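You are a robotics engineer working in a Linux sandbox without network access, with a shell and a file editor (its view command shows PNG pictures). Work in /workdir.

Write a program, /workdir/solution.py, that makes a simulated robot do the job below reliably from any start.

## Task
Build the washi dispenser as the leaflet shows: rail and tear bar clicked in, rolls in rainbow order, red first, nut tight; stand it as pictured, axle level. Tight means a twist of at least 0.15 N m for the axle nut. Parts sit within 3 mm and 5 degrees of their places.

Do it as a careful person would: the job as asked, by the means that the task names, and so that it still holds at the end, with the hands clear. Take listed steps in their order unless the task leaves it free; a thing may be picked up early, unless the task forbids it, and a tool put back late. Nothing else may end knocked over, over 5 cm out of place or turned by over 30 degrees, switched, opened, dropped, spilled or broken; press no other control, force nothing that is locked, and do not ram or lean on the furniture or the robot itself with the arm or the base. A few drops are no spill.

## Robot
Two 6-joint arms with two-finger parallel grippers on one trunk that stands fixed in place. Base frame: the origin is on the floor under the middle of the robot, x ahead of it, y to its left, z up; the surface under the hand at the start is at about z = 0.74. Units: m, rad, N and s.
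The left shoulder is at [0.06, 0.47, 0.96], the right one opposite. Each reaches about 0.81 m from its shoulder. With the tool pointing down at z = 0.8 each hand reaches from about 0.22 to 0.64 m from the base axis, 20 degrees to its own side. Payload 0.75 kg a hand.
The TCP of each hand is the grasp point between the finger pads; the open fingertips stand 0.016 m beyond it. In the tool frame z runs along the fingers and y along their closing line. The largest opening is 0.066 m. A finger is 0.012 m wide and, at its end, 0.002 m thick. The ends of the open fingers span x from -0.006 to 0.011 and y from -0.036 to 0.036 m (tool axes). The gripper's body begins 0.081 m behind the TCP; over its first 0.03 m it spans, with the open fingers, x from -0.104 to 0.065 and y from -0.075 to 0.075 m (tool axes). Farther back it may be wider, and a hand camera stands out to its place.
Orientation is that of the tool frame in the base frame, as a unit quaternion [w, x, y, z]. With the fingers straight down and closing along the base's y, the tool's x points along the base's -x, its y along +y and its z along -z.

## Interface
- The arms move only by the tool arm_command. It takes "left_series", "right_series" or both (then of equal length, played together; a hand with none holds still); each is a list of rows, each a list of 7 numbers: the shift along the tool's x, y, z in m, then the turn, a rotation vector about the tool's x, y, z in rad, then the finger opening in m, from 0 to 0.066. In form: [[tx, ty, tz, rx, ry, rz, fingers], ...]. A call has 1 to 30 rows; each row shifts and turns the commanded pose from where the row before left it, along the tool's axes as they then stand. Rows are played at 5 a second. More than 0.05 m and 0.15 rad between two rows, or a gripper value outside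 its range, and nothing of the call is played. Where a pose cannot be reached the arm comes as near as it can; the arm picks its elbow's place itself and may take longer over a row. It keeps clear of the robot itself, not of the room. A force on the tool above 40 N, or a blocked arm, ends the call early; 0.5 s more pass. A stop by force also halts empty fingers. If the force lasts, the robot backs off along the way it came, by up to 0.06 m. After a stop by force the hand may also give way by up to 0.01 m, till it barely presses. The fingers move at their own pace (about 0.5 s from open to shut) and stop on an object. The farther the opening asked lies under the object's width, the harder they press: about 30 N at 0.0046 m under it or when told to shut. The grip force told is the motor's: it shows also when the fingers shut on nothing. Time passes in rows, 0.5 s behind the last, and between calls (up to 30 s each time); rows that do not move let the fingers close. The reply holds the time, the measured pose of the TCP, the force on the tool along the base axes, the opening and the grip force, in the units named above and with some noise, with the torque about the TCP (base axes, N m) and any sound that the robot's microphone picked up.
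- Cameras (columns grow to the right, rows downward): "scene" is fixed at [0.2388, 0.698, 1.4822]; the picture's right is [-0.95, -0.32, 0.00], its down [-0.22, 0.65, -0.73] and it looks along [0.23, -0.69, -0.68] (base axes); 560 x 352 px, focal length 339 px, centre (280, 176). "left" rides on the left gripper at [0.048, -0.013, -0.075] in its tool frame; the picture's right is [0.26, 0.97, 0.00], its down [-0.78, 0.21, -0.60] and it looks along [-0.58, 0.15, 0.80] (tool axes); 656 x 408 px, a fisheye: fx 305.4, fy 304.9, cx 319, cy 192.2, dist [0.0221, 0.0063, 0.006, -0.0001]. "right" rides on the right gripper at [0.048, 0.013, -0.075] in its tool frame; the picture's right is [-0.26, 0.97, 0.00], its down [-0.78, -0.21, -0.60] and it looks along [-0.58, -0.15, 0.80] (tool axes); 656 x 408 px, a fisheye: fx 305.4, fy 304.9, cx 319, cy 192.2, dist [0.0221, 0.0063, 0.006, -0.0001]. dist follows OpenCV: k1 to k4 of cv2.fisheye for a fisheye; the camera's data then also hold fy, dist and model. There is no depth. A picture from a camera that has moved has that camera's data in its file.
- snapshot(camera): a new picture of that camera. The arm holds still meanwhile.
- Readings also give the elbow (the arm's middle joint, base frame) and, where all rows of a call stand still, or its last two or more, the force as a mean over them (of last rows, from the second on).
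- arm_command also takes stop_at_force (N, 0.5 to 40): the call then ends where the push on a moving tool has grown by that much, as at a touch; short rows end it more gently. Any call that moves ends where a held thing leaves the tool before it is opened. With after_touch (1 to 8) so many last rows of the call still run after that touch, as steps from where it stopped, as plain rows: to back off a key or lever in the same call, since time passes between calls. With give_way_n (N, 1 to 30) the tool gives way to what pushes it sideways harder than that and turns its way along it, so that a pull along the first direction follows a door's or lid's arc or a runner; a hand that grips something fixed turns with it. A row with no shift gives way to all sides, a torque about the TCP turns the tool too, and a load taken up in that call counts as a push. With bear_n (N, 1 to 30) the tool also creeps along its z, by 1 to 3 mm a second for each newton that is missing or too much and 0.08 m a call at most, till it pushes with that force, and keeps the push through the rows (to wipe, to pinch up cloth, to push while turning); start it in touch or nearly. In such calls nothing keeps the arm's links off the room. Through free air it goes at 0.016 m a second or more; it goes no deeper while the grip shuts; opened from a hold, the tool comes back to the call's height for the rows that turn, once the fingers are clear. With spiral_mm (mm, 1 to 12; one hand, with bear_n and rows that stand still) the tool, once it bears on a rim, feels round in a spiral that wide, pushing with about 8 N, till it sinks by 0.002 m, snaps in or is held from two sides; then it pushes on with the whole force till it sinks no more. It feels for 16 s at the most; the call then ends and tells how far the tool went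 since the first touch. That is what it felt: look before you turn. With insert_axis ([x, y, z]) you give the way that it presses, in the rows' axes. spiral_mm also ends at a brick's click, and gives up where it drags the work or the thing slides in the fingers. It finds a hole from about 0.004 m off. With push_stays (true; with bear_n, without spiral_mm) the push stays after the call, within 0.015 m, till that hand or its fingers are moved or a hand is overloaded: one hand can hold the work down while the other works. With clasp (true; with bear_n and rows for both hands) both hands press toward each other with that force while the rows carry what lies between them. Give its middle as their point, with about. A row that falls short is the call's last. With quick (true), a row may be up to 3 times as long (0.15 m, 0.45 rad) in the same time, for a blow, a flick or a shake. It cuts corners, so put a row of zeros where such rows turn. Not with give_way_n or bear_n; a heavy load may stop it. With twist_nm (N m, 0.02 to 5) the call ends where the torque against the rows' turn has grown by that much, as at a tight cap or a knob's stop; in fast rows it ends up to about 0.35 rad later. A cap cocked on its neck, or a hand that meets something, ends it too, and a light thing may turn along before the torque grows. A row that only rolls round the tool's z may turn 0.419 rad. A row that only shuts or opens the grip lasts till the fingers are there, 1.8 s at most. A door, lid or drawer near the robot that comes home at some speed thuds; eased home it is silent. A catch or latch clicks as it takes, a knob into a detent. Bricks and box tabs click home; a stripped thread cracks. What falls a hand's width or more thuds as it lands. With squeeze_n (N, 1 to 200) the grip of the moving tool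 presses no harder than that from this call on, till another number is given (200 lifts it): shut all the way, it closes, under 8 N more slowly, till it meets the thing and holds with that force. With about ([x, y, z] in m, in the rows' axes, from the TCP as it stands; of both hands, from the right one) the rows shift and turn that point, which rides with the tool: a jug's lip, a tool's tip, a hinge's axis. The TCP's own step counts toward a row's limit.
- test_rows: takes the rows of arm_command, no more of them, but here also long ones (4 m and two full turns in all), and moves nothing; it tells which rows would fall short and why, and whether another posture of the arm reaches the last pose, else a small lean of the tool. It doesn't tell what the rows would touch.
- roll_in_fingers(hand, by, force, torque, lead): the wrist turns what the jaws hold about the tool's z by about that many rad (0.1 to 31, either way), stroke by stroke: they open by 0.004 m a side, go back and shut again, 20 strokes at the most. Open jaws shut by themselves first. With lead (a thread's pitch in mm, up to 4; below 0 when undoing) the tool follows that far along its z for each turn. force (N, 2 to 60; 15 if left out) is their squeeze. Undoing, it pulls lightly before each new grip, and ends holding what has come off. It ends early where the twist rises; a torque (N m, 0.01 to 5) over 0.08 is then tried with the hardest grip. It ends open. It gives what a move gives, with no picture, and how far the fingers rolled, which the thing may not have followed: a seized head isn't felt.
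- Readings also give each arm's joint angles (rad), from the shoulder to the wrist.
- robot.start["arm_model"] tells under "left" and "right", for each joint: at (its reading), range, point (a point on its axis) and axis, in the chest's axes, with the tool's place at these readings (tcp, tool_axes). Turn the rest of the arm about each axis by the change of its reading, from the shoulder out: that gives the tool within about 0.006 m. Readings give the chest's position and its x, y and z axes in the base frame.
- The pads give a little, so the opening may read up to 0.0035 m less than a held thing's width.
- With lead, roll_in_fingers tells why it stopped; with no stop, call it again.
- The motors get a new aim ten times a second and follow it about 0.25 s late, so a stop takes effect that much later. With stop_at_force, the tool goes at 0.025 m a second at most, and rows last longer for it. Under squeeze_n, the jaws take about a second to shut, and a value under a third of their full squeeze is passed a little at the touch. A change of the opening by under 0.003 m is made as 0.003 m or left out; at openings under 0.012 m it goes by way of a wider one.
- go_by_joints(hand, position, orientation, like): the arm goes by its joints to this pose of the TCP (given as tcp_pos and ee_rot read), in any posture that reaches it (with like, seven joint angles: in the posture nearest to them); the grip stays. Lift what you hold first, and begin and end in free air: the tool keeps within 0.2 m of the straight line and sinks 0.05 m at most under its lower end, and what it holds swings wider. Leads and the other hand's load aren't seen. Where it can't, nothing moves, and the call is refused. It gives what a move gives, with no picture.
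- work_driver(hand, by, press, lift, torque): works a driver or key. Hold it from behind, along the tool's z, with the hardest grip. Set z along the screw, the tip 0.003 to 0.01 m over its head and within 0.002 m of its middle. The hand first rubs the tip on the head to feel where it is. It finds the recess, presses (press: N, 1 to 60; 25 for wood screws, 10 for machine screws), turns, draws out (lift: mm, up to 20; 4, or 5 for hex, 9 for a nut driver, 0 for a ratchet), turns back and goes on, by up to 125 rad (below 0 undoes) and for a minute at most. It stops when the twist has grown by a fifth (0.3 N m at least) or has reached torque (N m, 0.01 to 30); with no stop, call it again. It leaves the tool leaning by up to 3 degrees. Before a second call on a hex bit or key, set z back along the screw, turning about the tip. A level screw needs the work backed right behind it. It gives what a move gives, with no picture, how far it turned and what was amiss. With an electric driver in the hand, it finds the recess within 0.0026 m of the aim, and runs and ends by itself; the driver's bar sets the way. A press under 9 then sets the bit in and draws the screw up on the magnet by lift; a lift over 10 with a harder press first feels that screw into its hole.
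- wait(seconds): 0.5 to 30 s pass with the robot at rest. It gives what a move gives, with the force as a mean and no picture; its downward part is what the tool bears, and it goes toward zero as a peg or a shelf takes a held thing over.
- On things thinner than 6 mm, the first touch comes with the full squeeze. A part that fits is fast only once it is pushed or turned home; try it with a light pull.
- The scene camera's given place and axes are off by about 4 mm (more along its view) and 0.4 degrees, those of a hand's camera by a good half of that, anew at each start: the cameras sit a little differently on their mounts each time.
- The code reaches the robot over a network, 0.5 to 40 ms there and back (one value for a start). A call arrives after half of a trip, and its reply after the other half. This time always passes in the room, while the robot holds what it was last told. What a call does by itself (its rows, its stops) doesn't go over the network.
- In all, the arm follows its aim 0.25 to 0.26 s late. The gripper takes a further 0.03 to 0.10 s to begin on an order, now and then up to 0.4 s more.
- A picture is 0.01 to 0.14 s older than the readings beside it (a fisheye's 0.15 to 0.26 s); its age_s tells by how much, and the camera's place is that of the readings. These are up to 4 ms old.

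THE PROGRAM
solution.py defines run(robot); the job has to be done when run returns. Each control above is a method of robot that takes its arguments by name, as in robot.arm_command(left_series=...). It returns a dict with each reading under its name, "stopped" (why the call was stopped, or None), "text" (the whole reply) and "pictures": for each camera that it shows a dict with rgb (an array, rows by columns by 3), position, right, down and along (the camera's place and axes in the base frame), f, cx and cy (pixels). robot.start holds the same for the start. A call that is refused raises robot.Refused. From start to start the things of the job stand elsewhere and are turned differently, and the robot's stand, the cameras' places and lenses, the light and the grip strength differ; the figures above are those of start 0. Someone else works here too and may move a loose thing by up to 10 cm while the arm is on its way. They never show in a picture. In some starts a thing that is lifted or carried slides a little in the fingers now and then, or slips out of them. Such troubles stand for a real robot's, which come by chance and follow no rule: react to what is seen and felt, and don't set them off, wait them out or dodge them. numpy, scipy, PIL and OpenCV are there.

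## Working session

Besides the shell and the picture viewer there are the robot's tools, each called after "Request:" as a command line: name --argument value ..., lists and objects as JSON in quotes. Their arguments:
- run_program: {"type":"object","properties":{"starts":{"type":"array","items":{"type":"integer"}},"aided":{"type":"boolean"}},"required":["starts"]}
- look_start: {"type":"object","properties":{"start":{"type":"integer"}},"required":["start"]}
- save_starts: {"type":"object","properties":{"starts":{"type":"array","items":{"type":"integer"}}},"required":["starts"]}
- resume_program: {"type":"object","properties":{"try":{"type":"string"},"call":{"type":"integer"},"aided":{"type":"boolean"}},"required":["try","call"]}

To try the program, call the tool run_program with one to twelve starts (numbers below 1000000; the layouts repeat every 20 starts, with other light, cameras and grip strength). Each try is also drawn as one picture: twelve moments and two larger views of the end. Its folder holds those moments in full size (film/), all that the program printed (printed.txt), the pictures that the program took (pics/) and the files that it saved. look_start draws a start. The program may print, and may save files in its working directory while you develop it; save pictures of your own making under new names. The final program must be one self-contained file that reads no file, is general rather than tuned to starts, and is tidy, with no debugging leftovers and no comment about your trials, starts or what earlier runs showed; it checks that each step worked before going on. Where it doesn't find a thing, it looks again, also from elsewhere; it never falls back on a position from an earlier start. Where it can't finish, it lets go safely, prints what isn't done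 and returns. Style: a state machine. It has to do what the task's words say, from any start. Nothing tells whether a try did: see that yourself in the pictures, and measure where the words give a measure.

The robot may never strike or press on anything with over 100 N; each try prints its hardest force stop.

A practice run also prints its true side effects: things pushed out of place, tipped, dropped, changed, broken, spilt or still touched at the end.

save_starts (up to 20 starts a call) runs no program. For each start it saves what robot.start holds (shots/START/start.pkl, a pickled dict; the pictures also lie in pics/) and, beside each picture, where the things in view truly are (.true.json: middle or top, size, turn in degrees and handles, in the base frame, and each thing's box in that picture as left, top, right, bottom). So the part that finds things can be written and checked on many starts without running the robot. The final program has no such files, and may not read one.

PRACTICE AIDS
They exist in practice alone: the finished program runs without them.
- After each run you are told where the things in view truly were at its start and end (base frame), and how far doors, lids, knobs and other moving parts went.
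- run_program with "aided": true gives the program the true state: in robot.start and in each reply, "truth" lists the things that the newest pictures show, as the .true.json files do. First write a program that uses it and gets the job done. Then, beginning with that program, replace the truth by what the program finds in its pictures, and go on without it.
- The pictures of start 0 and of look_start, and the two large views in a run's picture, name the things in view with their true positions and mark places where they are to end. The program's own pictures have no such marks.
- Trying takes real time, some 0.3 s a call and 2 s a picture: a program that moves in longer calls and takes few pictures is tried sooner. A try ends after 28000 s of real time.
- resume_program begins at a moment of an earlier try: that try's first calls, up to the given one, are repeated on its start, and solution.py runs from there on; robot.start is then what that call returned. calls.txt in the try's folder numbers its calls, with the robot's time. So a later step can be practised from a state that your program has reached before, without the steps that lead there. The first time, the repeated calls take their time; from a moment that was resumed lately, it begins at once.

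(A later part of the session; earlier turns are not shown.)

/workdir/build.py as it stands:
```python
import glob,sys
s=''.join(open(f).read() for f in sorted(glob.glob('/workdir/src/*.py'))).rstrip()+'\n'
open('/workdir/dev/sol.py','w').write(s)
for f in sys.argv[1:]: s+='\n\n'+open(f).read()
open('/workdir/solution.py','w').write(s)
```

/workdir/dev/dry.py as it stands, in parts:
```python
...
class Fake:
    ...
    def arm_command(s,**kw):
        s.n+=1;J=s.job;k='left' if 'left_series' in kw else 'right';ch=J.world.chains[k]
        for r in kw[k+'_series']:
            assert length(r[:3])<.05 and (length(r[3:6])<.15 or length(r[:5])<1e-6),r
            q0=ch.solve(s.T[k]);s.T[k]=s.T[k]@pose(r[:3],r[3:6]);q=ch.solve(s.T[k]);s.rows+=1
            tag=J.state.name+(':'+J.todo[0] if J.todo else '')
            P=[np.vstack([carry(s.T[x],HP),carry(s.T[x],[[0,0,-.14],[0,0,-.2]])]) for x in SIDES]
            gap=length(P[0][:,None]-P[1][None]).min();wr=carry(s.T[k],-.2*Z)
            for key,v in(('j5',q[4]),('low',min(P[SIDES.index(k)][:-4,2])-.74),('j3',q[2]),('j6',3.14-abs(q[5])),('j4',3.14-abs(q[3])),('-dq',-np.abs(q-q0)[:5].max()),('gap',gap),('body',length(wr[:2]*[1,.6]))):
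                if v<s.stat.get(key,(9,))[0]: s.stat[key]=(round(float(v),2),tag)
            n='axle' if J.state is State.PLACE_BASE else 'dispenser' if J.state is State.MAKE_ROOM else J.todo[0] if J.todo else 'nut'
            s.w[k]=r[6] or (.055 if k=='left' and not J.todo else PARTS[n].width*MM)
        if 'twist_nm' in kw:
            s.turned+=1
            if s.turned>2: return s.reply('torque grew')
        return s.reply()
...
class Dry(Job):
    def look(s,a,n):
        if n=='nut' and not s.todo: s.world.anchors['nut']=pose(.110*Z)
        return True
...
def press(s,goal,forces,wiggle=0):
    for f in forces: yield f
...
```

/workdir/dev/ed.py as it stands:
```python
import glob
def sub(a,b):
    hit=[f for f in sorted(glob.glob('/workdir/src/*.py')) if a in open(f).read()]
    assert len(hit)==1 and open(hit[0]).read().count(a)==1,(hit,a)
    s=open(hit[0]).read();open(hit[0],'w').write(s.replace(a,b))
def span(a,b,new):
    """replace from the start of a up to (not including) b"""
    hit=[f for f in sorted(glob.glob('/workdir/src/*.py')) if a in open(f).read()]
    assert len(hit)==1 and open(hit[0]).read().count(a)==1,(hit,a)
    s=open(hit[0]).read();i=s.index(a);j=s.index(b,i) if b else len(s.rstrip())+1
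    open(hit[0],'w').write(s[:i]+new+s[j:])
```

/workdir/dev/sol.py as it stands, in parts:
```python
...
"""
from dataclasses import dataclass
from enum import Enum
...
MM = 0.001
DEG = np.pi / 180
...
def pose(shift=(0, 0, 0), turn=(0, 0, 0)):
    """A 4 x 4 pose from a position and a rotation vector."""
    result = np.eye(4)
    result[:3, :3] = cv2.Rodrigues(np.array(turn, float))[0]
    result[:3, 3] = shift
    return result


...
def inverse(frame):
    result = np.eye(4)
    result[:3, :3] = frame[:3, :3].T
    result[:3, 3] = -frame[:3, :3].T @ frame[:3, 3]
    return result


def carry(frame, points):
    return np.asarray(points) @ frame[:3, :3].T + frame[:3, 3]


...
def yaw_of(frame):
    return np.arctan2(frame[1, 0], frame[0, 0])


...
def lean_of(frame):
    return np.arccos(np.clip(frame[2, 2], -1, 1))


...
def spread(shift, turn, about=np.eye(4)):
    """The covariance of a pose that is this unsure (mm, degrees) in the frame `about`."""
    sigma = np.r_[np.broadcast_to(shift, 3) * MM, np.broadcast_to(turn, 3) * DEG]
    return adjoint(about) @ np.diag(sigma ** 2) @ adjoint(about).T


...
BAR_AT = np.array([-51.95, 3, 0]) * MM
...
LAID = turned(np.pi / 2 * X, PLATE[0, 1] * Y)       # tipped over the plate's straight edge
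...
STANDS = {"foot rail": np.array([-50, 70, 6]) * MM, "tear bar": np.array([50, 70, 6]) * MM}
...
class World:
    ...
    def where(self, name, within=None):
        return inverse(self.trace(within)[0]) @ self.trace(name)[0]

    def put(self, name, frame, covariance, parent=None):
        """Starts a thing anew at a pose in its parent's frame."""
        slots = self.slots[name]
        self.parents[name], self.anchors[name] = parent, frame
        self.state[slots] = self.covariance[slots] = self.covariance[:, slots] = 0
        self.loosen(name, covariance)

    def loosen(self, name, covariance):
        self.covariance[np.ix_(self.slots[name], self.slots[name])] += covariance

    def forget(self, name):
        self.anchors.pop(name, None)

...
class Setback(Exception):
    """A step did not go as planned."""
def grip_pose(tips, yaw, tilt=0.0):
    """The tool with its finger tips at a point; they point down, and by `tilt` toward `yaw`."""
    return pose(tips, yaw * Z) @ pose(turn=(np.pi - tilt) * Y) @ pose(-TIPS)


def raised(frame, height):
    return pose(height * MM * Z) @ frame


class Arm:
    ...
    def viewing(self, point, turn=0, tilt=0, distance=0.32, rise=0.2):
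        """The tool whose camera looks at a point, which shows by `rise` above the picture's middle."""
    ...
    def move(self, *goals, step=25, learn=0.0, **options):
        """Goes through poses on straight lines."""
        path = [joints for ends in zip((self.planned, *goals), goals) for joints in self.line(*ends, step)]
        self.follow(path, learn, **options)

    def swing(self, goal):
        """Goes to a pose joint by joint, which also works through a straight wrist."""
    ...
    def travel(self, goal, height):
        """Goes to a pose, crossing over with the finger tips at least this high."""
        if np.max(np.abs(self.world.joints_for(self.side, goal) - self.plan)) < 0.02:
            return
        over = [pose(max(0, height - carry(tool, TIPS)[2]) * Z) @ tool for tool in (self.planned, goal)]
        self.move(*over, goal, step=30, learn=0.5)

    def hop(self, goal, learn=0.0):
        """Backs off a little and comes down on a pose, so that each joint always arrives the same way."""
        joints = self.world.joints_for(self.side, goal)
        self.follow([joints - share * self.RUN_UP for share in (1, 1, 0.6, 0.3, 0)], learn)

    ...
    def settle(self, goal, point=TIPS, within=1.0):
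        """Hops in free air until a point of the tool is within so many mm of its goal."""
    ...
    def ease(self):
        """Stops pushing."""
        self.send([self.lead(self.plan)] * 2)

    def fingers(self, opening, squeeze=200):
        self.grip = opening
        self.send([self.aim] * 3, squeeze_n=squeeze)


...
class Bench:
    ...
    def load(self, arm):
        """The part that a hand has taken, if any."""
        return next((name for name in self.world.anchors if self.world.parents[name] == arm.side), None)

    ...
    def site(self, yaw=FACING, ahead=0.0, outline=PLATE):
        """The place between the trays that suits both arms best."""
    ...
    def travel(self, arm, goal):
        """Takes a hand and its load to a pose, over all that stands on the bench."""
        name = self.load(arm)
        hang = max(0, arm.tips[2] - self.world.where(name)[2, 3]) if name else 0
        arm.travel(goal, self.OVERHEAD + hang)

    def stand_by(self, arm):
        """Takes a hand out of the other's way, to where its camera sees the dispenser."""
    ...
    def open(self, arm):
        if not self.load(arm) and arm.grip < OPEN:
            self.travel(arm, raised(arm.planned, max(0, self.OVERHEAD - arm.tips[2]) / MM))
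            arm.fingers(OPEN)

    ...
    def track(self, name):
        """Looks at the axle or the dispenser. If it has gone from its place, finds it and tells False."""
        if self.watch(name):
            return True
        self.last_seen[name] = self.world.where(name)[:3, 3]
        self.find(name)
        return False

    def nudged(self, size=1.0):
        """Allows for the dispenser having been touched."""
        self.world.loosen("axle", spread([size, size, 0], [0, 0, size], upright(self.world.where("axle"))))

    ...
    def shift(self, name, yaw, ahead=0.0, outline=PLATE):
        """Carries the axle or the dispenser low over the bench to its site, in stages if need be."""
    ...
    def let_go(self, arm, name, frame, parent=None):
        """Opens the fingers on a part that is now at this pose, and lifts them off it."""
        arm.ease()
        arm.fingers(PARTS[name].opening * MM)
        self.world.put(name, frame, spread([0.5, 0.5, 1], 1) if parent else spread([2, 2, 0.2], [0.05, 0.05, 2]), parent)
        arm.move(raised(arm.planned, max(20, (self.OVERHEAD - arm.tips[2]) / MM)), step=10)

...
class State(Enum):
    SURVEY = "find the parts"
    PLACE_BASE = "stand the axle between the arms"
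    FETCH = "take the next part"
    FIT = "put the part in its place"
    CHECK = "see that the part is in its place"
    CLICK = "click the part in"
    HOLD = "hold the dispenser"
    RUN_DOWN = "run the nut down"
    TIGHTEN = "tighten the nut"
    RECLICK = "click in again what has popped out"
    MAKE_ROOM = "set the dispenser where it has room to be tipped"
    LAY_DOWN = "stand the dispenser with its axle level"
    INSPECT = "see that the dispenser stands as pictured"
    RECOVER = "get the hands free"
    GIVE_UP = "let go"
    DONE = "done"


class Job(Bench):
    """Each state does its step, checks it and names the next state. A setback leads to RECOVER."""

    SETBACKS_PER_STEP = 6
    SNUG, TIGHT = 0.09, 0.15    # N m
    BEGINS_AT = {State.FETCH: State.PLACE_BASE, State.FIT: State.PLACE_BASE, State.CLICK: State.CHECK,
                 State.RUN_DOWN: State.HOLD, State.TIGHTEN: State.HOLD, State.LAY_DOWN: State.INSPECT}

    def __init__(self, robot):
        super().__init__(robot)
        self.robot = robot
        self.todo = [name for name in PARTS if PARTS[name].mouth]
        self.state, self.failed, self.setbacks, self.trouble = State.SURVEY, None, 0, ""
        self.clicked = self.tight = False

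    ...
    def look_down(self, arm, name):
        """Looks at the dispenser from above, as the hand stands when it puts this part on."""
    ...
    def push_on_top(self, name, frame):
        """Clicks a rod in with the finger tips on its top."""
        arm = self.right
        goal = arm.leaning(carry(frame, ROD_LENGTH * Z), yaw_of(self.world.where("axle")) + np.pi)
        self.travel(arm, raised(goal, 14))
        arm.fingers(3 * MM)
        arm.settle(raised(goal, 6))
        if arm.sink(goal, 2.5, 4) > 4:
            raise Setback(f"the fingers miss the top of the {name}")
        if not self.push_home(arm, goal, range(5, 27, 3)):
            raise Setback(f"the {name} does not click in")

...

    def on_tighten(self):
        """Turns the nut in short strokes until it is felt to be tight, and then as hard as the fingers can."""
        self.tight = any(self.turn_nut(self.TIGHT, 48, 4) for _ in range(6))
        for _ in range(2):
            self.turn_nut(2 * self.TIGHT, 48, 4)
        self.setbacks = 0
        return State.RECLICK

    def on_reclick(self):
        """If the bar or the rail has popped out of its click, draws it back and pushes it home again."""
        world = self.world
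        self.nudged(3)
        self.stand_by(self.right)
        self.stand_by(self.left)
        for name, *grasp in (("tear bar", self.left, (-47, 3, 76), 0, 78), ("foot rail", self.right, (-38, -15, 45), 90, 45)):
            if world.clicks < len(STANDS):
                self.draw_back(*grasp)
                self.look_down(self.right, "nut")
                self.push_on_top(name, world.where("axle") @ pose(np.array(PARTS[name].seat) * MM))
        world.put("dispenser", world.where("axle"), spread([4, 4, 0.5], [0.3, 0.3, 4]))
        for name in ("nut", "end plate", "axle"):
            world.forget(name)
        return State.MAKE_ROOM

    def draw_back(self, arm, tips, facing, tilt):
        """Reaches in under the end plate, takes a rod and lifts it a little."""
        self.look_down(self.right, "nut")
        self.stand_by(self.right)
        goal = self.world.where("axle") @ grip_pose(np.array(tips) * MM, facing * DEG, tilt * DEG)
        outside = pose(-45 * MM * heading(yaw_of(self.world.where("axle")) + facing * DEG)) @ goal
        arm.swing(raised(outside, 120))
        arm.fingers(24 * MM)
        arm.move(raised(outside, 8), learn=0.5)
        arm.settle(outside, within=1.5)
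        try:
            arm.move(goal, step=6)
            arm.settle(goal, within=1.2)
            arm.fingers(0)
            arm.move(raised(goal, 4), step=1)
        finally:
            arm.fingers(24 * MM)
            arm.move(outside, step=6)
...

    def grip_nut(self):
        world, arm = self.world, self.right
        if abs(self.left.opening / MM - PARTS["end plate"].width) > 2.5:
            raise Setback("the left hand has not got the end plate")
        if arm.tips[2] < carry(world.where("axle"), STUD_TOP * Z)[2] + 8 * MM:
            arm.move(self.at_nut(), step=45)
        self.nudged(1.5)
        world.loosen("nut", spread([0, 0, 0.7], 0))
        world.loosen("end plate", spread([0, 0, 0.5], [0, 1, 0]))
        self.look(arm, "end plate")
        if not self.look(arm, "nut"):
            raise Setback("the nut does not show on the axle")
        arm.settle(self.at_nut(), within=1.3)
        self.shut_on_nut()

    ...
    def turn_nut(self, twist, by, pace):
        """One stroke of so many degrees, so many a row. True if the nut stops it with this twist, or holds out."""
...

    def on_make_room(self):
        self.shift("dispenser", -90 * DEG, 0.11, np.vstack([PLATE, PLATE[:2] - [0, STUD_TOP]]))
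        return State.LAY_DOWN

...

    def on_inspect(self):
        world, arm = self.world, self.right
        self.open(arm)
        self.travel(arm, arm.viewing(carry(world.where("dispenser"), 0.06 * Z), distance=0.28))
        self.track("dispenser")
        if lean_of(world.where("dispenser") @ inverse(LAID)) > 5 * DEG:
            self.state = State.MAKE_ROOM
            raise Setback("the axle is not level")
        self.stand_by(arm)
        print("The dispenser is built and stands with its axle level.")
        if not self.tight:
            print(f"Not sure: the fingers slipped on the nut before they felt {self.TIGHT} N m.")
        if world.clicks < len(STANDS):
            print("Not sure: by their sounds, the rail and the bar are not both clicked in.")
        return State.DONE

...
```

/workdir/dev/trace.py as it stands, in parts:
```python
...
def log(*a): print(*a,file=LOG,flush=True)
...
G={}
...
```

```bash
cd /workdir/dev; cat > e5.py <<'E'
from ed import *
span('    def on_tighten(self):','    def grip_nut(self):','''    def on_tighten(self):
        """Turns the nut in short strokes until it is felt to be tight, and then as hard as the fingers can."""
        world = self.world
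        self.tight = any(self.turn_nut(self.TIGHT, 48, 4) for _ in range(6))
        for _ in range(2):
            self.turn_nut(2 * self.TIGHT, 48, 4)
        self.stand_by(self.right)
        self.stand_by(self.left)
        world.put("dispenser", world.where("axle"), spread([4, 4, 0.5], [0.3, 0.3, 4]))
        for name in ("nut", "end plate", "axle"):
            world.forget(name)
        self.setbacks = 0
        return State.RECLICK if world.clicks < len(STANDS) else State.MAKE_ROOM

''')
sub('''    def on_make_room(self):
''','''    def on_reclick(self):
        """Well clear of the trunk, the left hand draws the bar back a little, and the right one pushes it home."""
        world, arm = self.world, self.left
        self.shift("dispenser", self.FACING, 0.38 - self.site()[0, 3])
        self.look_at_dispenser()
        goal, outside = (world.where("dispenser") @ grip_pose(BAR_AT + np.array([x, 0, 76]) * MM, 0, 78 * DEG)
                         for x in (5, -35))
        arm.swing(raised(outside, 120))
        arm.fingers(24 * MM)
        arm.move(raised(outside, 8), learn=0.5)
        arm.settle(outside, within=1.5)
        try:
            arm.move(goal, step=6)
            arm.settle(goal, within=1.2)
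            arm.fingers(0)
            arm.move(raised(goal, 4), step=1)
        finally:
            arm.fingers(24 * MM)
            arm.move(outside, step=6)
        if world.clicks < len(STANDS):
            self.look_at_dispenser()
            self.push_on_top("tear bar", world.where("dispenser") @ pose(BAR_AT + 4 * MM * Z))
        return State.MAKE_ROOM

    def look_at_dispenser(self):
        self.stand_by(self.left)
        self.open(self.right)
        self.travel(self.right, self.right.viewing(carry(self.world.where("dispenser"), 0.06 * Z), distance=0.28))
        self.track("dispenser")
        self.stand_by(self.right)

    def on_make_room(self):
''')
span('    def on_inspect(self):','        print("The dispenser is built','''    def on_inspect(self):
        self.look_at_dispenser()
        if lean_of(self.world.where("dispenser") @ inverse(LAID)) > 5 * DEG:
            self.state = State.MAKE_ROOM
            raise Setback("the axle is not level")
''')
sub('''        if world.clicks < len(STANDS):
            print(''','''        if self.world.clicks < len(STANDS):
            print(''')
sub('yaw_of(self.world.where("axle")) + np.pi)','yaw_of(frame) + np.pi)')
sub('RECLICK = "click in again what has popped out"','RECLICK = "click the bar in again after it has popped out"')
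sub('''State.RUN_DOWN: State.HOLD, State.TIGHTEN: State.HOLD, State.LAY_DOWN: State.INSPECT}''','''State.RUN_DOWN: State.HOLD, State.TIGHTEN: State.HOLD, State.RECLICK: State.MAKE_ROOM,
                 State.LAY_DOWN: State.INSPECT}''')
sub('''            arm.ease()
            if self.load(arm) and name not in STANDS:''','''            with suppress(Setback):
                arm.ease()
            if self.load(arm) and name not in STANDS:''')
sub('from dataclasses import dataclass','from contextlib import suppress\nfrom dataclasses import dataclass')
E
python3 e5.py; cd ..; python3 build.py; cd dev; CL=0 python3 dry.py 0 7 18; cd ..; cat > dev/opt.py <<'E'
MOST=6
def STOP(job):
    w,arm=job.world,job.right
    if job.state is State.HOLD and not G.get('done') and int(G['spy'].start['left_tcp_pos'][0]*1e4)%3==0:
        G['done']=1;log('TEXT provoking')
        for x,y in((-12,-25),(-40,14))*2:
            job.nudged(3);job.look_down(arm,'nut');w.loosen('end plate',spread([0,0,1],[2,2,0]));job.look(arm,'end plate')
            A=w.where('end plate');g=grip_pose(carry(A,[x*MM,y*MM,.009]),yaw_of(A)+np.pi)
            job.travel(arm,raised(g,20));arm.fingers(.003);arm.settle(raised(g,6),within=2);arm.hop(g)
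            for f in arm.press(g,(3,8,14,20,26)):
                if w.clicks<2: break
            list(arm.press(g,(5,0)));arm.move(raised(g,30))
            if w.clicks<2: break
        job.nudged(3);w.loosen('end plate',spread([0,0,1],[2,2,0]))
E
python3 build.py dev/trace.py dev/opt.py
```

```text
  setback State.RECLICK the dispenser is not in the fingers
0 [ 0.41 -0.03] 276 2032 11s ax12 fo12 te20 re16 or16 ye16 gr16 bl16 pu16 en0 nu4 di0 j5 -1.06 TIGHTEN low 0.05 HOLD j3 0.62 FETCH:end j6 0.3 RUN_DOWN j4 2.67 FETCH:ora -dq -0.37 FETCH:end gap 0.01 TIGHTEN body 0.22 SURVEY:fo
  setback State.RECLICK the dispenser is not in the fingers
7 [ 0.33 -0.03] 277 2068 9s ax0 fo0 te8 re8 or4 ye8 gr8 bl8 pu4 en0 nu0 di0 j5 -1.18 TIGHTEN low 0.05 HOLD j3 0.81 FIT:orang j6 0.3 RUN_DOWN j4 2.91 FETCH:gre -dq -0.27 FETCH:end gap 0.01 TIGHTEN body 0.2 FETCH:end
18 [ 0.392 -0.03 ] 316 2322 12s ax20 fo8 te16 re16 or12 ye12 gr16 bl16 pu16 en0 nu0 di32 j5 -1.13 RECLICK low 0.04 RECLICK j3 0.62 FETCH:end j6 0.3 RUN_DOWN j4 2.11 LAY_DOWN -dq -0.38 FETCH:end gap 0.01 TIGHTEN body 0.21 SURVEY:fo
```

```bash
cd /workdir; sed -i "s/'dispenser' if J.state is State.MAKE_ROOM/'dispenser' if J.state in(State.MAKE_ROOM,State.RECLICK)/" dev/dry.py; python3 build.py; cd dev; CL=0 python3 dry.py 0 7; cd ..; python3 build.py dev/trace.py dev/opt.py
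```

```text
0 [ 0.41 -0.03] 329 2412 12s ax12 fo12 te20 re16 or16 ye16 gr16 bl16 pu16 en0 nu4 di0 di36 j5 -1.15 RECLICK low 0.04 RECLICK j3 0.62 FETCH:end j6 0.3 RUN_DOWN j4 2.11 LAY_DOWN -dq -0.37 FETCH:end gap 0.01 TIGHTEN body 0.22 SURVEY:fo
7 [ 0.33 -0.03] 330 2463 10s ax0 fo0 te8 re8 or4 ye8 gr8 bl8 pu4 en0 nu0 di0 di16 j5 -1.18 TIGHTEN low 0.04 RECLICK j3 0.75 MAKE_ROOM j6 0.3 RUN_DOWN j4 2.14 LAY_DOWN -dq -0.29 RECLICK gap 0.01 TIGHTEN body 0.15 LAY_DOWN
```

Request:
run_program --starts '[20,21,22,23,24,25,26,27,28,29,30,31]' --aided true

```text
start 20: the program ran to its end; ended at 1269 s after 802 calls; force stops 0; side effects: none; picture: runs/044_start20/film.png
truly, at the start (base frame, m): dispenser axle middle [0.535, -0.073, 0.8], turned -170.0 degrees; red striped washi roll middle [0.493, 0.269, 0.753], turned 5.0 degrees; orange striped washi roll middle [0.427, 0.307, 0.753], turned -69.0 degrees; yellow striped washi roll middle [0.558, 0.22, 0.753], turned 90.0 degrees; green striped washi roll middle [0.618, 0.31, 0.753], turned 14.0 degrees; blue striped washi roll middle [0.481, 0.396, 0.753], turned -123.0 degrees; purple striped washi roll middle [0.427, 0.206, 0.753], turned 68.0 degrees; end plate middle [0.45, -0.227, 0.762], turned -90.0 degrees; tear bar middle [0.57, -0.311, 0.8], turned -90.0 degrees; foot rail middle [0.57, -0.213, 0.8], turned -90.0 degrees; axle nut middle [0.476, -0.334, 0.751], turned -134.0 degrees; dispenser parts tray middle [0.5, -0.263, 0.755], turned -90.0 degrees; tape tray middle [0.507, 0.298, 0.745], turned -90.0 degrees
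truly, at the end (base frame, m): dispenser axle middle [0.43, -0.012, 0.768], turned -89.0 degrees; red striped washi roll middle [0.474, -0.027, 0.771], turned -88.0 degrees; orange striped washi roll middle [0.459, -0.027, 0.771], turned -88.0 degrees; yellow striped washi roll middle [0.444, -0.028, 0.771], turned 91.0 degrees; green striped washi roll middle [0.429, -0.028, 0.771], turned -88.0 degrees; blue striped washi roll middle [0.414, -0.029, 0.771], turned -89.0 degrees; purple striped washi roll middle [0.399, -0.029, 0.771], turned 91.0 degrees; end plate middle [0.385, -0.013, 0.768], turned -89.0 degrees; tear bar middle [0.434, 0.024, 0.774], turned -89.0 degrees; foot rail middle [0.434, 0.01, 0.752], turned -89.0 degrees; axle nut middle [0.376, -0.029, 0.772], turned 92.0 degrees; dispenser parts tray middle [0.499, -0.261, 0.755], turned -90.0 degrees; tape tray middle [0.507, 0.298, 0.745], turned -90.0 degrees
The dispenser is built and stands with its axle level.

start 21: the program ran to its end; ended at 309 s after 206 calls; force stops 0; side effects: none; picture: runs/044_start21/film.png
truly, at the start (base frame, m): dispenser axle middle [0.398, -0.081, 0.8], turned 158.0 degrees; red striped washi roll middle [0.455, 0.24, 0.753], turned -1.0 degrees; orange striped washi roll middle [0.524, 0.243, 0.753], turned 100.0 degrees; yellow striped washi roll middle [0.503, 0.128, 0.753], turned 162.0 degrees; green striped washi roll middle [0.317, 0.327, 0.753], turned 37.0 degrees; blue striped washi roll middle [0.416, 0.32, 0.753], turned 56.0 degrees; purple striped washi roll middle [0.348, 0.14, 0.753], turned 91.0 degrees; end plate middle [0.387, -0.279, 0.762], turned -94.0 degrees; tear bar middle [0.501, -0.371, 0.8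], turned -94.0 degrees; foot rail middle [0.508, -0.273, 0.8], turned -94.0 degrees; axle nut middle [0.465, -0.281, 0.751], turned -101.0 degrees; dispenser parts tray middle [0.435, -0.318, 0.755], turned -94.0 degrees; tape tray middle [0.422, 0.227, 0.745], turned -92.0 degrees; dispenser leaflet middle [0.72, -0.076, 0.873], turned -91.0 degrees
truly, at the end (base frame, m): dispenser axle middle [0.334, -0.021, 0.8], turned -59.0 degrees; red striped washi roll middle [0.455, 0.24, 0.753], turned -1.0 degrees; orange striped washi roll middle [0.524, 0.243, 0.753], turned 100.0 degrees; yellow striped washi roll middle [0.503, 0.128, 0.753], turned 162.0 degrees; green striped washi roll middle [0.317, 0.327, 0.753], turned 37.0 degrees; blue striped washi roll middle [0.416, 0.32, 0.753], turned 56.0 degrees; purple striped washi roll middle [0.348, 0.14, 0.753], turned 91.0 degrees; end plate middle [0.387, -0.279, 0.762], turned -94.0 degrees; tear bar middle [0.501, -0.372, 0.8], turned -94.0 degrees; foot rail middle [0.32, 0.008, 0.755], turned 111.0 degrees; axle nut middle [0.465, -0.281, 0.751], turned -102.0 degrees; tape tray middle [0.422, 0.227, 0.745], turned -92.0 degrees; dispenser parts tray middle [0.435, -0.318, 0.755], turned -94.0 degrees
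Could not take the next part: the foot rail is nowhere to be seen.
Not done: fit the foot rail, fit the tear bar, fit the red, fit the orange, fit the yellow, fit the green, fit the blue, fit the purple, fit the end plate, fit the nut, tighten the nut, stand the dispenser with its axle level.

start 22: the program ran to its end; ended at 1076 s after 684 calls; force stops 0; side effects: none; picture: runs/044_start22/film.png
truly, at the start (base frame, m): dispenser axle middle [0.542, 0.028, 0.8], turned -24.0 degrees; red striped washi roll middle [0.521, 0.215, 0.753], turned 130.0 degrees; orange striped washi roll middle [0.42, 0.29, 0.753], turned -115.0 degrees; yellow striped washi roll middle [0.404, 0.216, 0.753], turned 37.0 degrees; blue striped washi roll middle [0.335, 0.346, 0.753], turned 100.0 degrees; purple striped washi roll middle [0.328, 0.209, 0.753], turned -16.0 degrees; end plate middle [0.381, -0.191, 0.762], turned -86.0 degrees; tear bar middle [0.507, -0.267, 0.8], turned -86.0 degrees; foot rail middle [0.5, -0.168, 0.8], turned -86.0 degrees; axle nut middle [0.335, -0.387, 0.745], turned -134.0 degrees; tape tray middle [0.438, 0.292, 0.745], turned -102.0 degrees; dispenser parts tray middle [0.434, -0.223, 0.755], turned -86.0 degrees; dispenser leaflet middle [0.729, 0.028, 0.873], turned -89.0 degrees
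truly, at the end (base frame, m): dispenser axle middle [0.36, -0.016, 0.768], turned -89.0 degrees; red striped washi roll middle [0.404, -0.032, 0.77], turned 91.0 degrees; orange striped washi roll middle [0.389, -0.032, 0.77], turned -90.0 degrees; yellow striped washi roll middle [0.374, -0.032, 0.77], turned -87.0 degrees; green striped washi roll middle [0.359, -0.032, 0.771], turned -89.0 degrees; blue striped washi roll middle [0.344, -0.033, 0.771], turned 91.0 degrees; purple striped washi roll middle [0.329, -0.033, 0.771], turned -85.0 degrees; end plate middle [0.315, -0.017, 0.768], turned -89.0 degrees; tear bar middle [0.364, 0.02, 0.774], turned -89.0 degrees; foot rail middle [0.364, 0.006, 0.752], turned -89.0 degrees; axle nut middle [0.305, -0.034, 0.772], turned 91.0 degrees; dispenser parts tray middle [0.434, -0.223, 0.755], turned -86.0 degrees; tape tray middle [0.438, 0.292, 0.745], turned -102.0 degrees
The dispenser is built and stands with its axle level.

start 23: the program ran to its end; ended at 1031 s after 654 calls; force stops 0; side effects: none; picture: runs/044_start23/film.png
truly, at the start (base frame, m): dispenser axle middle [0.451, 0.061, 0.8], turned -21.0 degrees; red striped washi roll middle [0.451, 0.259, 0.753], turned 87.0 degrees; orange striped washi roll middle [0.351, 0.264, 0.753], turned 87.0 degrees; yellow striped washi roll middle [0.422, 0.176, 0.753], turned -154.0 degrees; green striped washi roll middle [0.382, 0.338, 0.753], turned 122.0 degrees; blue striped washi roll middle [0.454, 0.337, 0.753], turned 87.0 degrees; purple striped washi roll middle [0.285, 0.207, 0.753], turned -24.0 degrees; end plate middle [0.349, -0.169, 0.762], turned -97.0 degrees; tear bar middle [0.458, -0.268,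 0.8], turned -97.0 degrees; foot rail middle [0.47, -0.17, 0.8], turned -97.0 degrees; axle nut middle [0.491, -0.288, 0.751], turned 72.0 degrees; dispenser parts tray middle [0.394, -0.211, 0.755], turned -97.0 degrees; tape tray middle [0.401, 0.261, 0.745], turned -93.0 degrees; dispenser leaflet middle [0.687, -0.023, 0.873], turned -93.0 degrees
truly, at the end (base frame, m): dispenser axle middle [0.352, 0.0, 0.769], turned -90.0 degrees; red striped washi roll middle [0.396, -0.015, 0.771], turned 90.0 degrees; orange striped washi roll middle [0.381, -0.015, 0.771], turned 90.0 degrees; yellow striped washi roll middle [0.366, -0.016, 0.771], turned 91.0 degrees; green striped washi roll middle [0.351, -0.016, 0.771], turned 90.0 degrees; blue striped washi roll middle [0.336, -0.016, 0.771], turned 90.0 degrees; purple striped washi roll middle [0.321, -0.016, 0.771], turned -90.0 degrees; end plate middle [0.307, 0.0, 0.768], turned -90.0 degrees; tear bar middle [0.357, 0.037, 0.774], turned -90.0 degrees; foot rail middle [0.357, 0.022, 0.752], turned -90.0 degrees; axle nut middle [0.297, -0.016, 0.772], turned -89.0 degrees; dispenser parts tray middle [0.394, -0.211, 0.755], turned -97.0 degrees; tape tray middle [0.401, 0.261, 0.745], turned -93.0 degrees
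The dispenser is built and stands with its axle level.

start 24: the program ran to its end; ended at 1118 s after 718 calls; force stops 0; side effects: none; picture: runs/044_start24/film.png
truly, at the start (base frame, m): dispenser axle middle [0.531, -0.043, 0.8], turned 6.0 degrees; red striped washi roll middle [0.542, 0.205, 0.753], turned 90.0 degrees; orange striped washi roll middle [0.384, 0.223, 0.753], turned 16.0 degrees; yellow striped washi roll middle [0.542, 0.127, 0.753], turned 90.0 degrees; green striped washi roll middle [0.462, 0.264, 0.753], turned 85.0 degrees; blue striped washi roll middle [0.583, 0.268, 0.753], turned -70.0 degrees; purple striped washi roll middle [0.393, 0.138, 0.753], turned -157.0 degrees; end plate middle [0.434, -0.274, 0.762], turned -83.0 degrees; tear bar middle [0.564, -0.342, 0.8], turned -83.0 degrees; foot rail middle [0.551, -0.244, 0.8], turned -83.0 degrees; axle nut middle [0.614, -0.398, 0.751], turned -40.0 degrees; dispenser parts tray middle [0.488, -0.303, 0.755], turned -83.0 degrees; tape tray middle [0.492, 0.205, 0.745], turned -90.0 degrees
truly, at the end (base frame, m): dispenser axle middle [0.412, -0.007, 0.768], turned -88.0 degrees; red striped washi roll middle [0.456, -0.022, 0.77], turned 93.0 degrees; orange striped washi roll middle [0.441, -0.022, 0.77], turned -88.0 degrees; yellow striped washi roll middle [0.426, -0.023, 0.77], turned 92.0 degrees; green striped washi roll middle [0.411, -0.023, 0.77], turned 93.0 degrees; blue striped washi roll middle [0.396, -0.024, 0.77], turned -87.0 degrees; purple striped washi roll middle [0.381, -0.024, 0.77], turned 91.0 degrees; end plate middle [0.367, -0.008, 0.768], turned -88.0 degrees; tear bar middle [0.415, 0.029, 0.774],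 turned -88.0 degrees; foot rail middle [0.416, 0.015, 0.751], turned -88.0 degrees; axle nut middle [0.357, -0.025, 0.771], turned -88.0 degrees; tape tray middle [0.492, 0.205, 0.745], turned -90.0 degrees; dispenser parts tray middle [0.488, -0.303, 0.755], turned -83.0 degrees
The dispenser is built and stands with its axle level.

start 25: the program ran to its end; ended at 1173 s after 734 calls; force stops 0; side effects: none; picture: runs/044_start25/film.png
truly, at the start (base frame, m): dispenser axle middle [0.535, -0.079, 0.8], turned 83.0 degrees; red striped washi roll middle [0.582, 0.118, 0.753], turned 9.0 degrees; orange striped washi roll middle [0.495, 0.154, 0.753], turned -92.0 degrees; yellow striped washi roll middle [0.489, 0.069, 0.753], turned 132.0 degrees; green striped washi roll middle [0.418, 0.115, 0.753], turned -179.0 degrees; blue striped washi roll middle [0.565, 0.221, 0.753], turned 69.0 degrees; purple striped washi roll middle [0.358, 0.107, 0.753], turned 101.0 degrees; end plate middle [0.448, -0.258, 0.762], turned -99.0 degrees; tear bar middle [0.553, -0.361, 0.8], turned -99.0 degrees; foot rail middle [0.569, -0.263, 0.8], turned -99.0 degrees; axle nut middle [0.519, -0.32, 0.751], turned 7.0 degrees; tape tray middle [0.468, 0.149, 0.745], turned -86.0 degrees; dispenser parts tray middle [0.492, -0.302, 0.755], turned -99.0 degrees
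truly, at the end (base frame, m): dispenser axle middle [0.421, -0.056, 0.768], turned -90.0 degrees; red striped washi roll middle [0.465, -0.072, 0.77], turned -90.0 degrees; orange striped washi roll middle [0.45, -0.072, 0.77], turned -89.0 degrees; yellow striped washi roll middle [0.435, -0.072, 0.77], turned 90.0 degrees; green striped washi roll middle [0.42, -0.072, 0.77], turned 90.0 degrees; blue striped washi roll middle [0.404, -0.072, 0.77], turned -90.0 degrees; purple striped washi roll middle [0.389, -0.073, 0.77], turned 90.0 degrees; end plate middle [0.376, -0.056, 0.768], turned -90.0 degrees; tear bar middle [0.425, -0.02, 0.775], turned -90.0 degrees; foot rail middle [0.425, -0.034, 0.752], turned -90.0 degrees; axle nut middle [0.366, -0.073, 0.771], turned -90.0 degrees; tape tray middle [0.468, 0.149, 0.745], turned -86.0 degrees; dispenser parts tray middle [0.491, -0.302, 0.755], turned -99.0 degrees
The dispenser is built and stands with its axle level.

start 26: the program ran to its end; ended at 1093 s after 703 calls; force stops 0; side effects: none; picture: runs/044_start26/film.png
truly, at the start (base frame, m): dispenser axle middle [0.404, 0.049, 0.8], turned 22.0 degrees; red striped washi roll middle [0.45, 0.263, 0.753], turned 85.0 degrees; orange striped washi roll middle [0.366, 0.285, 0.753], turned -108.0 degrees; yellow striped washi roll middle [0.48, 0.194, 0.753], turned -24.0 degrees; green striped washi roll middle [0.356, 0.349, 0.753], turned 85.0 degrees; blue striped washi roll middle [0.513, 0.351, 0.753], turned 100.0 degrees; purple striped washi roll middle [0.289, 0.195, 0.753], turned -139.0 degrees; end plate middle [0.325, -0.273, 0.762], turned -91.0 degrees; tear bar middle [0.443, -0.362, 0.8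], turned -91.0 degrees; foot rail middle [0.445, -0.261, 0.8], turned -91.0 degrees; axle nut middle [0.305, -0.196, 0.751], turned -148.0 degrees; dispenser parts tray middle [0.374, -0.31, 0.755], turned -91.0 degrees; tape tray middle [0.4, 0.267, 0.745], turned -95.0 degrees; dispenser leaflet middle [0.681, -0.022, 0.873], turned -95.0 degrees
truly, at the end (base frame, m): dispenser axle middle [0.349, -0.015, 0.769], turned -90.0 degrees; red striped washi roll middle [0.392, -0.031, 0.771], turned 89.0 degrees; orange striped washi roll middle [0.377, -0.031, 0.771], turned -91.0 degrees; yellow striped washi roll middle [0.362, -0.031, 0.771], turned -91.0 degrees; green striped washi roll middle [0.347, -0.031, 0.771], turned 89.0 degrees; blue striped washi roll middle [0.332, -0.031, 0.771], turned 89.0 degrees; purple striped washi roll middle [0.317, -0.03, 0.771], turned -90.0 degrees; end plate middle [0.304, -0.015, 0.768], turned -90.0 degrees; tear bar middle [0.353, 0.021, 0.774], turned -90.0 degrees; foot rail middle [0.353, 0.007, 0.752], turned -90.0 degrees; axle nut middle [0.294, -0.03, 0.772], turned 90.0 degrees; dispenser parts tray middle [0.373, -0.31, 0.755], turned -91.0 degrees; tape tray middle [0.4, 0.267, 0.745], turned -95.0 degrees
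The dispenser is built and stands with its axle level.

start 27: the program ran to its end; ended at 594 s after 400 calls; force stops 0; side effects: none; picture: runs/044_start27/film.png
truly, at the start (base frame, m): dispenser axle middle [0.305, -0.04, 0.8], turned 105.0 degrees; red striped washi roll middle [0.468, 0.339, 0.753], turned -117.0 degrees; orange striped washi roll middle [0.316, 0.303, 0.753], turned -147.0 degrees; yellow striped washi roll middle [0.498, 0.246, 0.753], turned -91.0 degrees; green striped washi roll middle [0.276, 0.402, 0.753], turned 8.0 degrees; blue striped washi roll middle [0.445, 0.419, 0.753], turned 106.0 degrees; purple striped washi roll middle [0.395, 0.246, 0.753], turned 7.0 degrees; end plate middle [0.338, -0.243, 0.762], turned -90.0 degrees; tear bar middle [0.458, -0.327, 0.8], turned -90.0 degrees; foot rail middle [0.458, -0.229, 0.8], turned -90.0 degrees; axle nut middle [0.406, -0.193, 0.751], turned 150.0 degrees; dispenser parts tray middle [0.388, -0.279, 0.755], turned -90.0 degrees; tape tray middle [0.397, 0.32, 0.745], turned -84.0 degrees; dispenser leaflet middle [0.679, 0.04, 0.873], turned -91.0 degrees
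truly, at the end (base frame, m): dispenser axle middle [0.291, -0.015, 0.8], turned -55.0 degrees; red striped washi roll middle [0.344, -0.033, 0.753], turned -145.0 degrees; orange striped washi roll middle [0.376, -0.034, 0.757], turned -143.0 degrees; yellow striped washi roll middle [0.498, 0.246, 0.753], turned -91.0 degrees; green striped washi roll middle [0.276, 0.402, 0.753], turned 8.0 degrees; blue striped washi roll middle [0.445, 0.419, 0.753], turned 106.0 degrees; purple striped washi roll middle [0.395, 0.246, 0.753], turned 7.0 degrees; end plate middle [0.338, -0.242, 0.762], turned -90.0 degrees; tear bar middle [0.275, 0.017, 0.796], turned -55.0 degrees; foot rail middle [0.265, -0.007, 0.796], turned -100.0 degrees; axle nut middle [0.406, -0.192, 0.751], turned 150.0 degrees; tape tray middle [0.397, 0.32, 0.745], turned -84.0 degrees; dispenser parts tray middle [0.387, -0.278, 0.755], turned -90.0 degrees
Could not see that the part is in its place: the orange is not in its place.
Not done: fit the orange, fit the yellow, fit the green, fit the blue, fit the purple, fit the end plate, fit the nut, tighten the nut, stand the dispenser with its axle level.

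start 28: the program ran to its end; ended at 1176 s after 750 calls; force stops 0; side effects: none; picture: runs/044_start28/film.png
truly, at the start (base frame, m): dispenser axle middle [0.411, 0.012, 0.8], turned 88.0 degrees; red striped washi roll middle [0.527, 0.273, 0.753], turned 31.0 degrees; orange striped washi roll middle [0.333, 0.299, 0.753], turned -123.0 degrees; yellow striped washi roll middle [0.513, 0.192, 0.753], turned 74.0 degrees; green striped washi roll middle [0.423, 0.357, 0.753], turned 3.0 degrees; blue striped washi roll middle [0.495, 0.357, 0.753], turned 129.0 degrees; purple striped washi roll middle [0.389, 0.174, 0.753], turned 97.0 degrees; end plate middle [0.392, -0.232, 0.762], turned -96.0 degrees; tear bar middle [0.504, -0.328, 0.8], turned -96.0 degrees; foot rail middle [0.513, -0.23, 0.8], turned -96.0 degrees; axle nut middle [0.461, -0.17, 0.751], turned 65.0 degrees; tape tray middle [0.429, 0.258, 0.745], turned -83.0 degrees; dispenser parts tray middle [0.439, -0.272, 0.755], turned -96.0 degrees; dispenser leaflet middle [0.709, 0.03, 0.873], turned -89.0 degrees
truly, at the end (base frame, m): dispenser axle middle [0.369, -0.022, 0.769], turned -90.0 degrees; red striped washi roll middle [0.413, -0.038, 0.771], turned -89.0 degrees; orange striped washi roll middle [0.398, -0.037, 0.771], turned -91.0 degrees; yellow striped washi roll middle [0.383, -0.038, 0.771], turned 90.0 degrees; green striped washi roll middle [0.368, -0.038, 0.771], turned -88.0 degrees; blue striped washi roll middle [0.353, -0.038, 0.771], turned 90.0 degrees; purple striped washi roll middle [0.338, -0.038, 0.771], turned 90.0 degrees; end plate middle [0.324, -0.022, 0.768], turned -90.0 degrees; tear bar middle [0.373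, 0.014, 0.774], turned -90.0 degrees; foot rail middle [0.373, 0.0, 0.752], turned -90.0 degrees; axle nut middle [0.314, -0.038, 0.772], turned -89.0 degrees; tape tray middle [0.429, 0.258, 0.745], turned -83.0 degrees; dispenser parts tray middle [0.438, -0.272, 0.755], turned -96.0 degrees
The dispenser is built and stands with its axle level.

start 29: the program ran to its end; ended at 1198 s after 767 calls; force stops 0; side effects: none; picture: runs/044_start29/film.png
truly, at the start (base frame, m): dispenser axle middle [0.35, -0.016, 0.8], turned -74.0 degrees; red striped washi roll middle [0.274, 0.258, 0.753], turned 98.0 degrees; orange striped washi roll middle [0.297, 0.327, 0.753], turned -164.0 degrees; yellow striped washi roll middle [0.516, 0.387, 0.753], turned 67.0 degrees; green striped washi roll middle [0.379, 0.349, 0.753], turned -156.0 degrees; blue striped washi roll middle [0.436, 0.429, 0.753], turned 35.0 degrees; purple striped washi roll middle [0.37, 0.246, 0.753], turned -8.0 degrees; end plate middle [0.352, -0.193, 0.762], turned -97.0 degrees; tear bar middle [0.461, -0.291, 0.8], turned -97.0 degrees; foot rail middle [0.472, -0.193, 0.8], turned -97.0 degrees; axle nut middle [0.511, -0.214, 0.751], turned -116.0 degrees; dispenser parts tray middle [0.397, -0.234, 0.755], turned -97.0 degrees; tape tray middle [0.396, 0.331, 0.745], turned -97.0 degrees; dispenser leaflet middle [0.695, 0.085, 0.873], turned -98.0 degrees
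truly, at the end (base frame, m): dispenser axle middle [0.349, -0.018, 0.769], turned -92.0 degrees; red striped washi roll middle [0.393, -0.035, 0.771], turned 88.0 degrees; orange striped washi roll middle [0.378, -0.035, 0.771], turned 89.0 degrees; yellow striped washi roll middle [0.363, -0.034, 0.771], turned 45.0 degrees; green striped washi roll middle [0.348, -0.034, 0.771], turned 89.0 degrees; blue striped washi roll middle [0.333, -0.034, 0.771], turned 88.0 degrees; purple striped washi roll middle [0.318, -0.033, 0.771], turned -92.0 degrees; end plate middle [0.304, -0.016, 0.768], turned -92.0 degrees; tear bar middle [0.355, 0.018, 0.774], turned -92.0 degrees; foot rail middle [0.354, 0.004, 0.752], turned -92.0 degrees; axle nut middle [0.294, -0.032, 0.772], turned 91.0 degrees; dispenser parts tray middle [0.397, -0.234, 0.755], turned -97.0 degrees; tape tray middle [0.396, 0.331, 0.745], turned -97.0 degrees
The dispenser is built and stands with its axle level.

start 30: the program ran to its end; ended at 1042 s after 658 calls; force stops 0; side effects: none; picture: runs/044_start30/film.png
truly, at the start (base frame, m): dispenser axle middle [0.414, -0.024, 0.8], turned -27.0 degrees; red striped washi roll middle [0.407, 0.298, 0.753], turned 164.0 degrees; orange striped washi roll middle [0.378, 0.384, 0.753], turned -82.0 degrees; yellow striped washi roll middle [0.509, 0.297, 0.753], turned 165.0 degrees; green striped washi roll middle [0.301, 0.397, 0.753], turned 107.0 degrees; blue striped washi roll middle [0.445, 0.383, 0.753], turned 90.0 degrees; purple striped washi roll middle [0.344, 0.206, 0.753], turned 10.0 degrees; end plate middle [0.356, -0.223, 0.762], turned -91.0 degrees; tear bar middle [0.474, -0.309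, 0.8], turned -91.0 degrees; foot rail middle [0.476, -0.211, 0.8], turned -91.0 degrees; axle nut middle [0.294, -0.211, 0.751], turned 91.0 degrees; dispenser parts tray middle [0.405, -0.259, 0.755], turned -91.0 degrees; tape tray middle [0.395, 0.305, 0.745], turned -90.0 degrees; dispenser leaflet middle [0.698, 0.035, 0.873], turned -91.0 degrees
truly, at the end (base frame, m): dispenser axle middle [0.35, -0.014, 0.769], turned -88.0 degrees; red striped washi roll middle [0.395, -0.028, 0.771], turned 92.0 degrees; orange striped washi roll middle [0.38, -0.029, 0.771], turned -88.0 degrees; yellow striped washi roll middle [0.365, -0.029, 0.771], turned 92.0 degrees; green striped washi roll middle [0.35, -0.03, 0.771], turned 92.0 degrees; blue striped washi roll middle [0.335, -0.03, 0.771], turned 92.0 degrees; purple striped washi roll middle [0.319, -0.031, 0.771], turned -76.0 degrees; end plate middle [0.305, -0.015, 0.768], turned -88.0 degrees; tear bar middle [0.353, 0.023, 0.774], turned -88.0 degrees; foot rail middle [0.354, 0.008, 0.752], turned -88.0 degrees; axle nut middle [0.296, -0.032, 0.772], turned 90.0 degrees; dispenser parts tray middle [0.405, -0.259, 0.755], turned -91.0 degrees; tape tray middle [0.395, 0.305, 0.745], turned -90.0 degrees
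The dispenser is built and stands with its axle level.

start 31: the program ran to its end; ended at 1031 s after 643 calls; force stops 0; side effects: none; picture: runs/044_start31/film.png
truly, at the start (base frame, m): dispenser axle middle [0.547, -0.035, 0.8], turned -37.0 degrees; red striped washi roll middle [0.374, 0.234, 0.753], turned 29.0 degrees; orange striped washi roll middle [0.472, 0.331, 0.753], turned -10.0 degrees; yellow striped washi roll middle [0.589, 0.408, 0.753], turned 80.0 degrees; green striped washi roll middle [0.4, 0.352, 0.753], turned -50.0 degrees; blue striped washi roll middle [0.498, 0.436, 0.753], turned 22.0 degrees; purple striped washi roll middle [0.47, 0.237, 0.753], turned -156.0 degrees; end plate middle [0.444, -0.244, 0.762], turned -95.0 degrees; tear bar middle [0.557, -0.338, 0.8], turned -95.0 degrees; foot rail middle [0.565, -0.24, 0.8], turned -95.0 degrees; axle nut middle [0.517, -0.281, 0.751], turned 145.0 degrees; tape tray middle [0.483, 0.335, 0.745], turned -91.0 degrees; dispenser parts tray middle [0.491, -0.284, 0.755], turned -95.0 degrees
truly, at the end (base frame, m): dispenser axle middle [0.415, -0.01, 0.768], turned -88.0 degrees; red striped washi roll middle [0.46, -0.024, 0.77], turned 92.0 degrees; orange striped washi roll middle [0.445, -0.024, 0.771], turned -87.0 degrees; yellow striped washi roll middle [0.43, -0.025, 0.771], turned 89.0 degrees; green striped washi roll middle [0.415, -0.025, 0.771], turned -90.0 degrees; blue striped washi roll middle [0.4, -0.026, 0.771], turned -88.0 degrees; purple striped washi roll middle [0.384, -0.027, 0.771], turned -92.0 degrees; end plate middle [0.37, -0.012, 0.768], turned -88.0 degrees; tear bar middle [0.418, 0.027, 0.774],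 turned -88.0 degrees; foot rail middle [0.419, 0.013, 0.752], turned -88.0 degrees; axle nut middle [0.361, -0.028, 0.772], turned 92.0 degrees; dispenser parts tray middle [0.491, -0.283, 0.755], turned -95.0 degrees; tape tray middle [0.483, 0.335, 0.745], turned -91.0 degrees
The dispenser is built and stands with its axle level.
```

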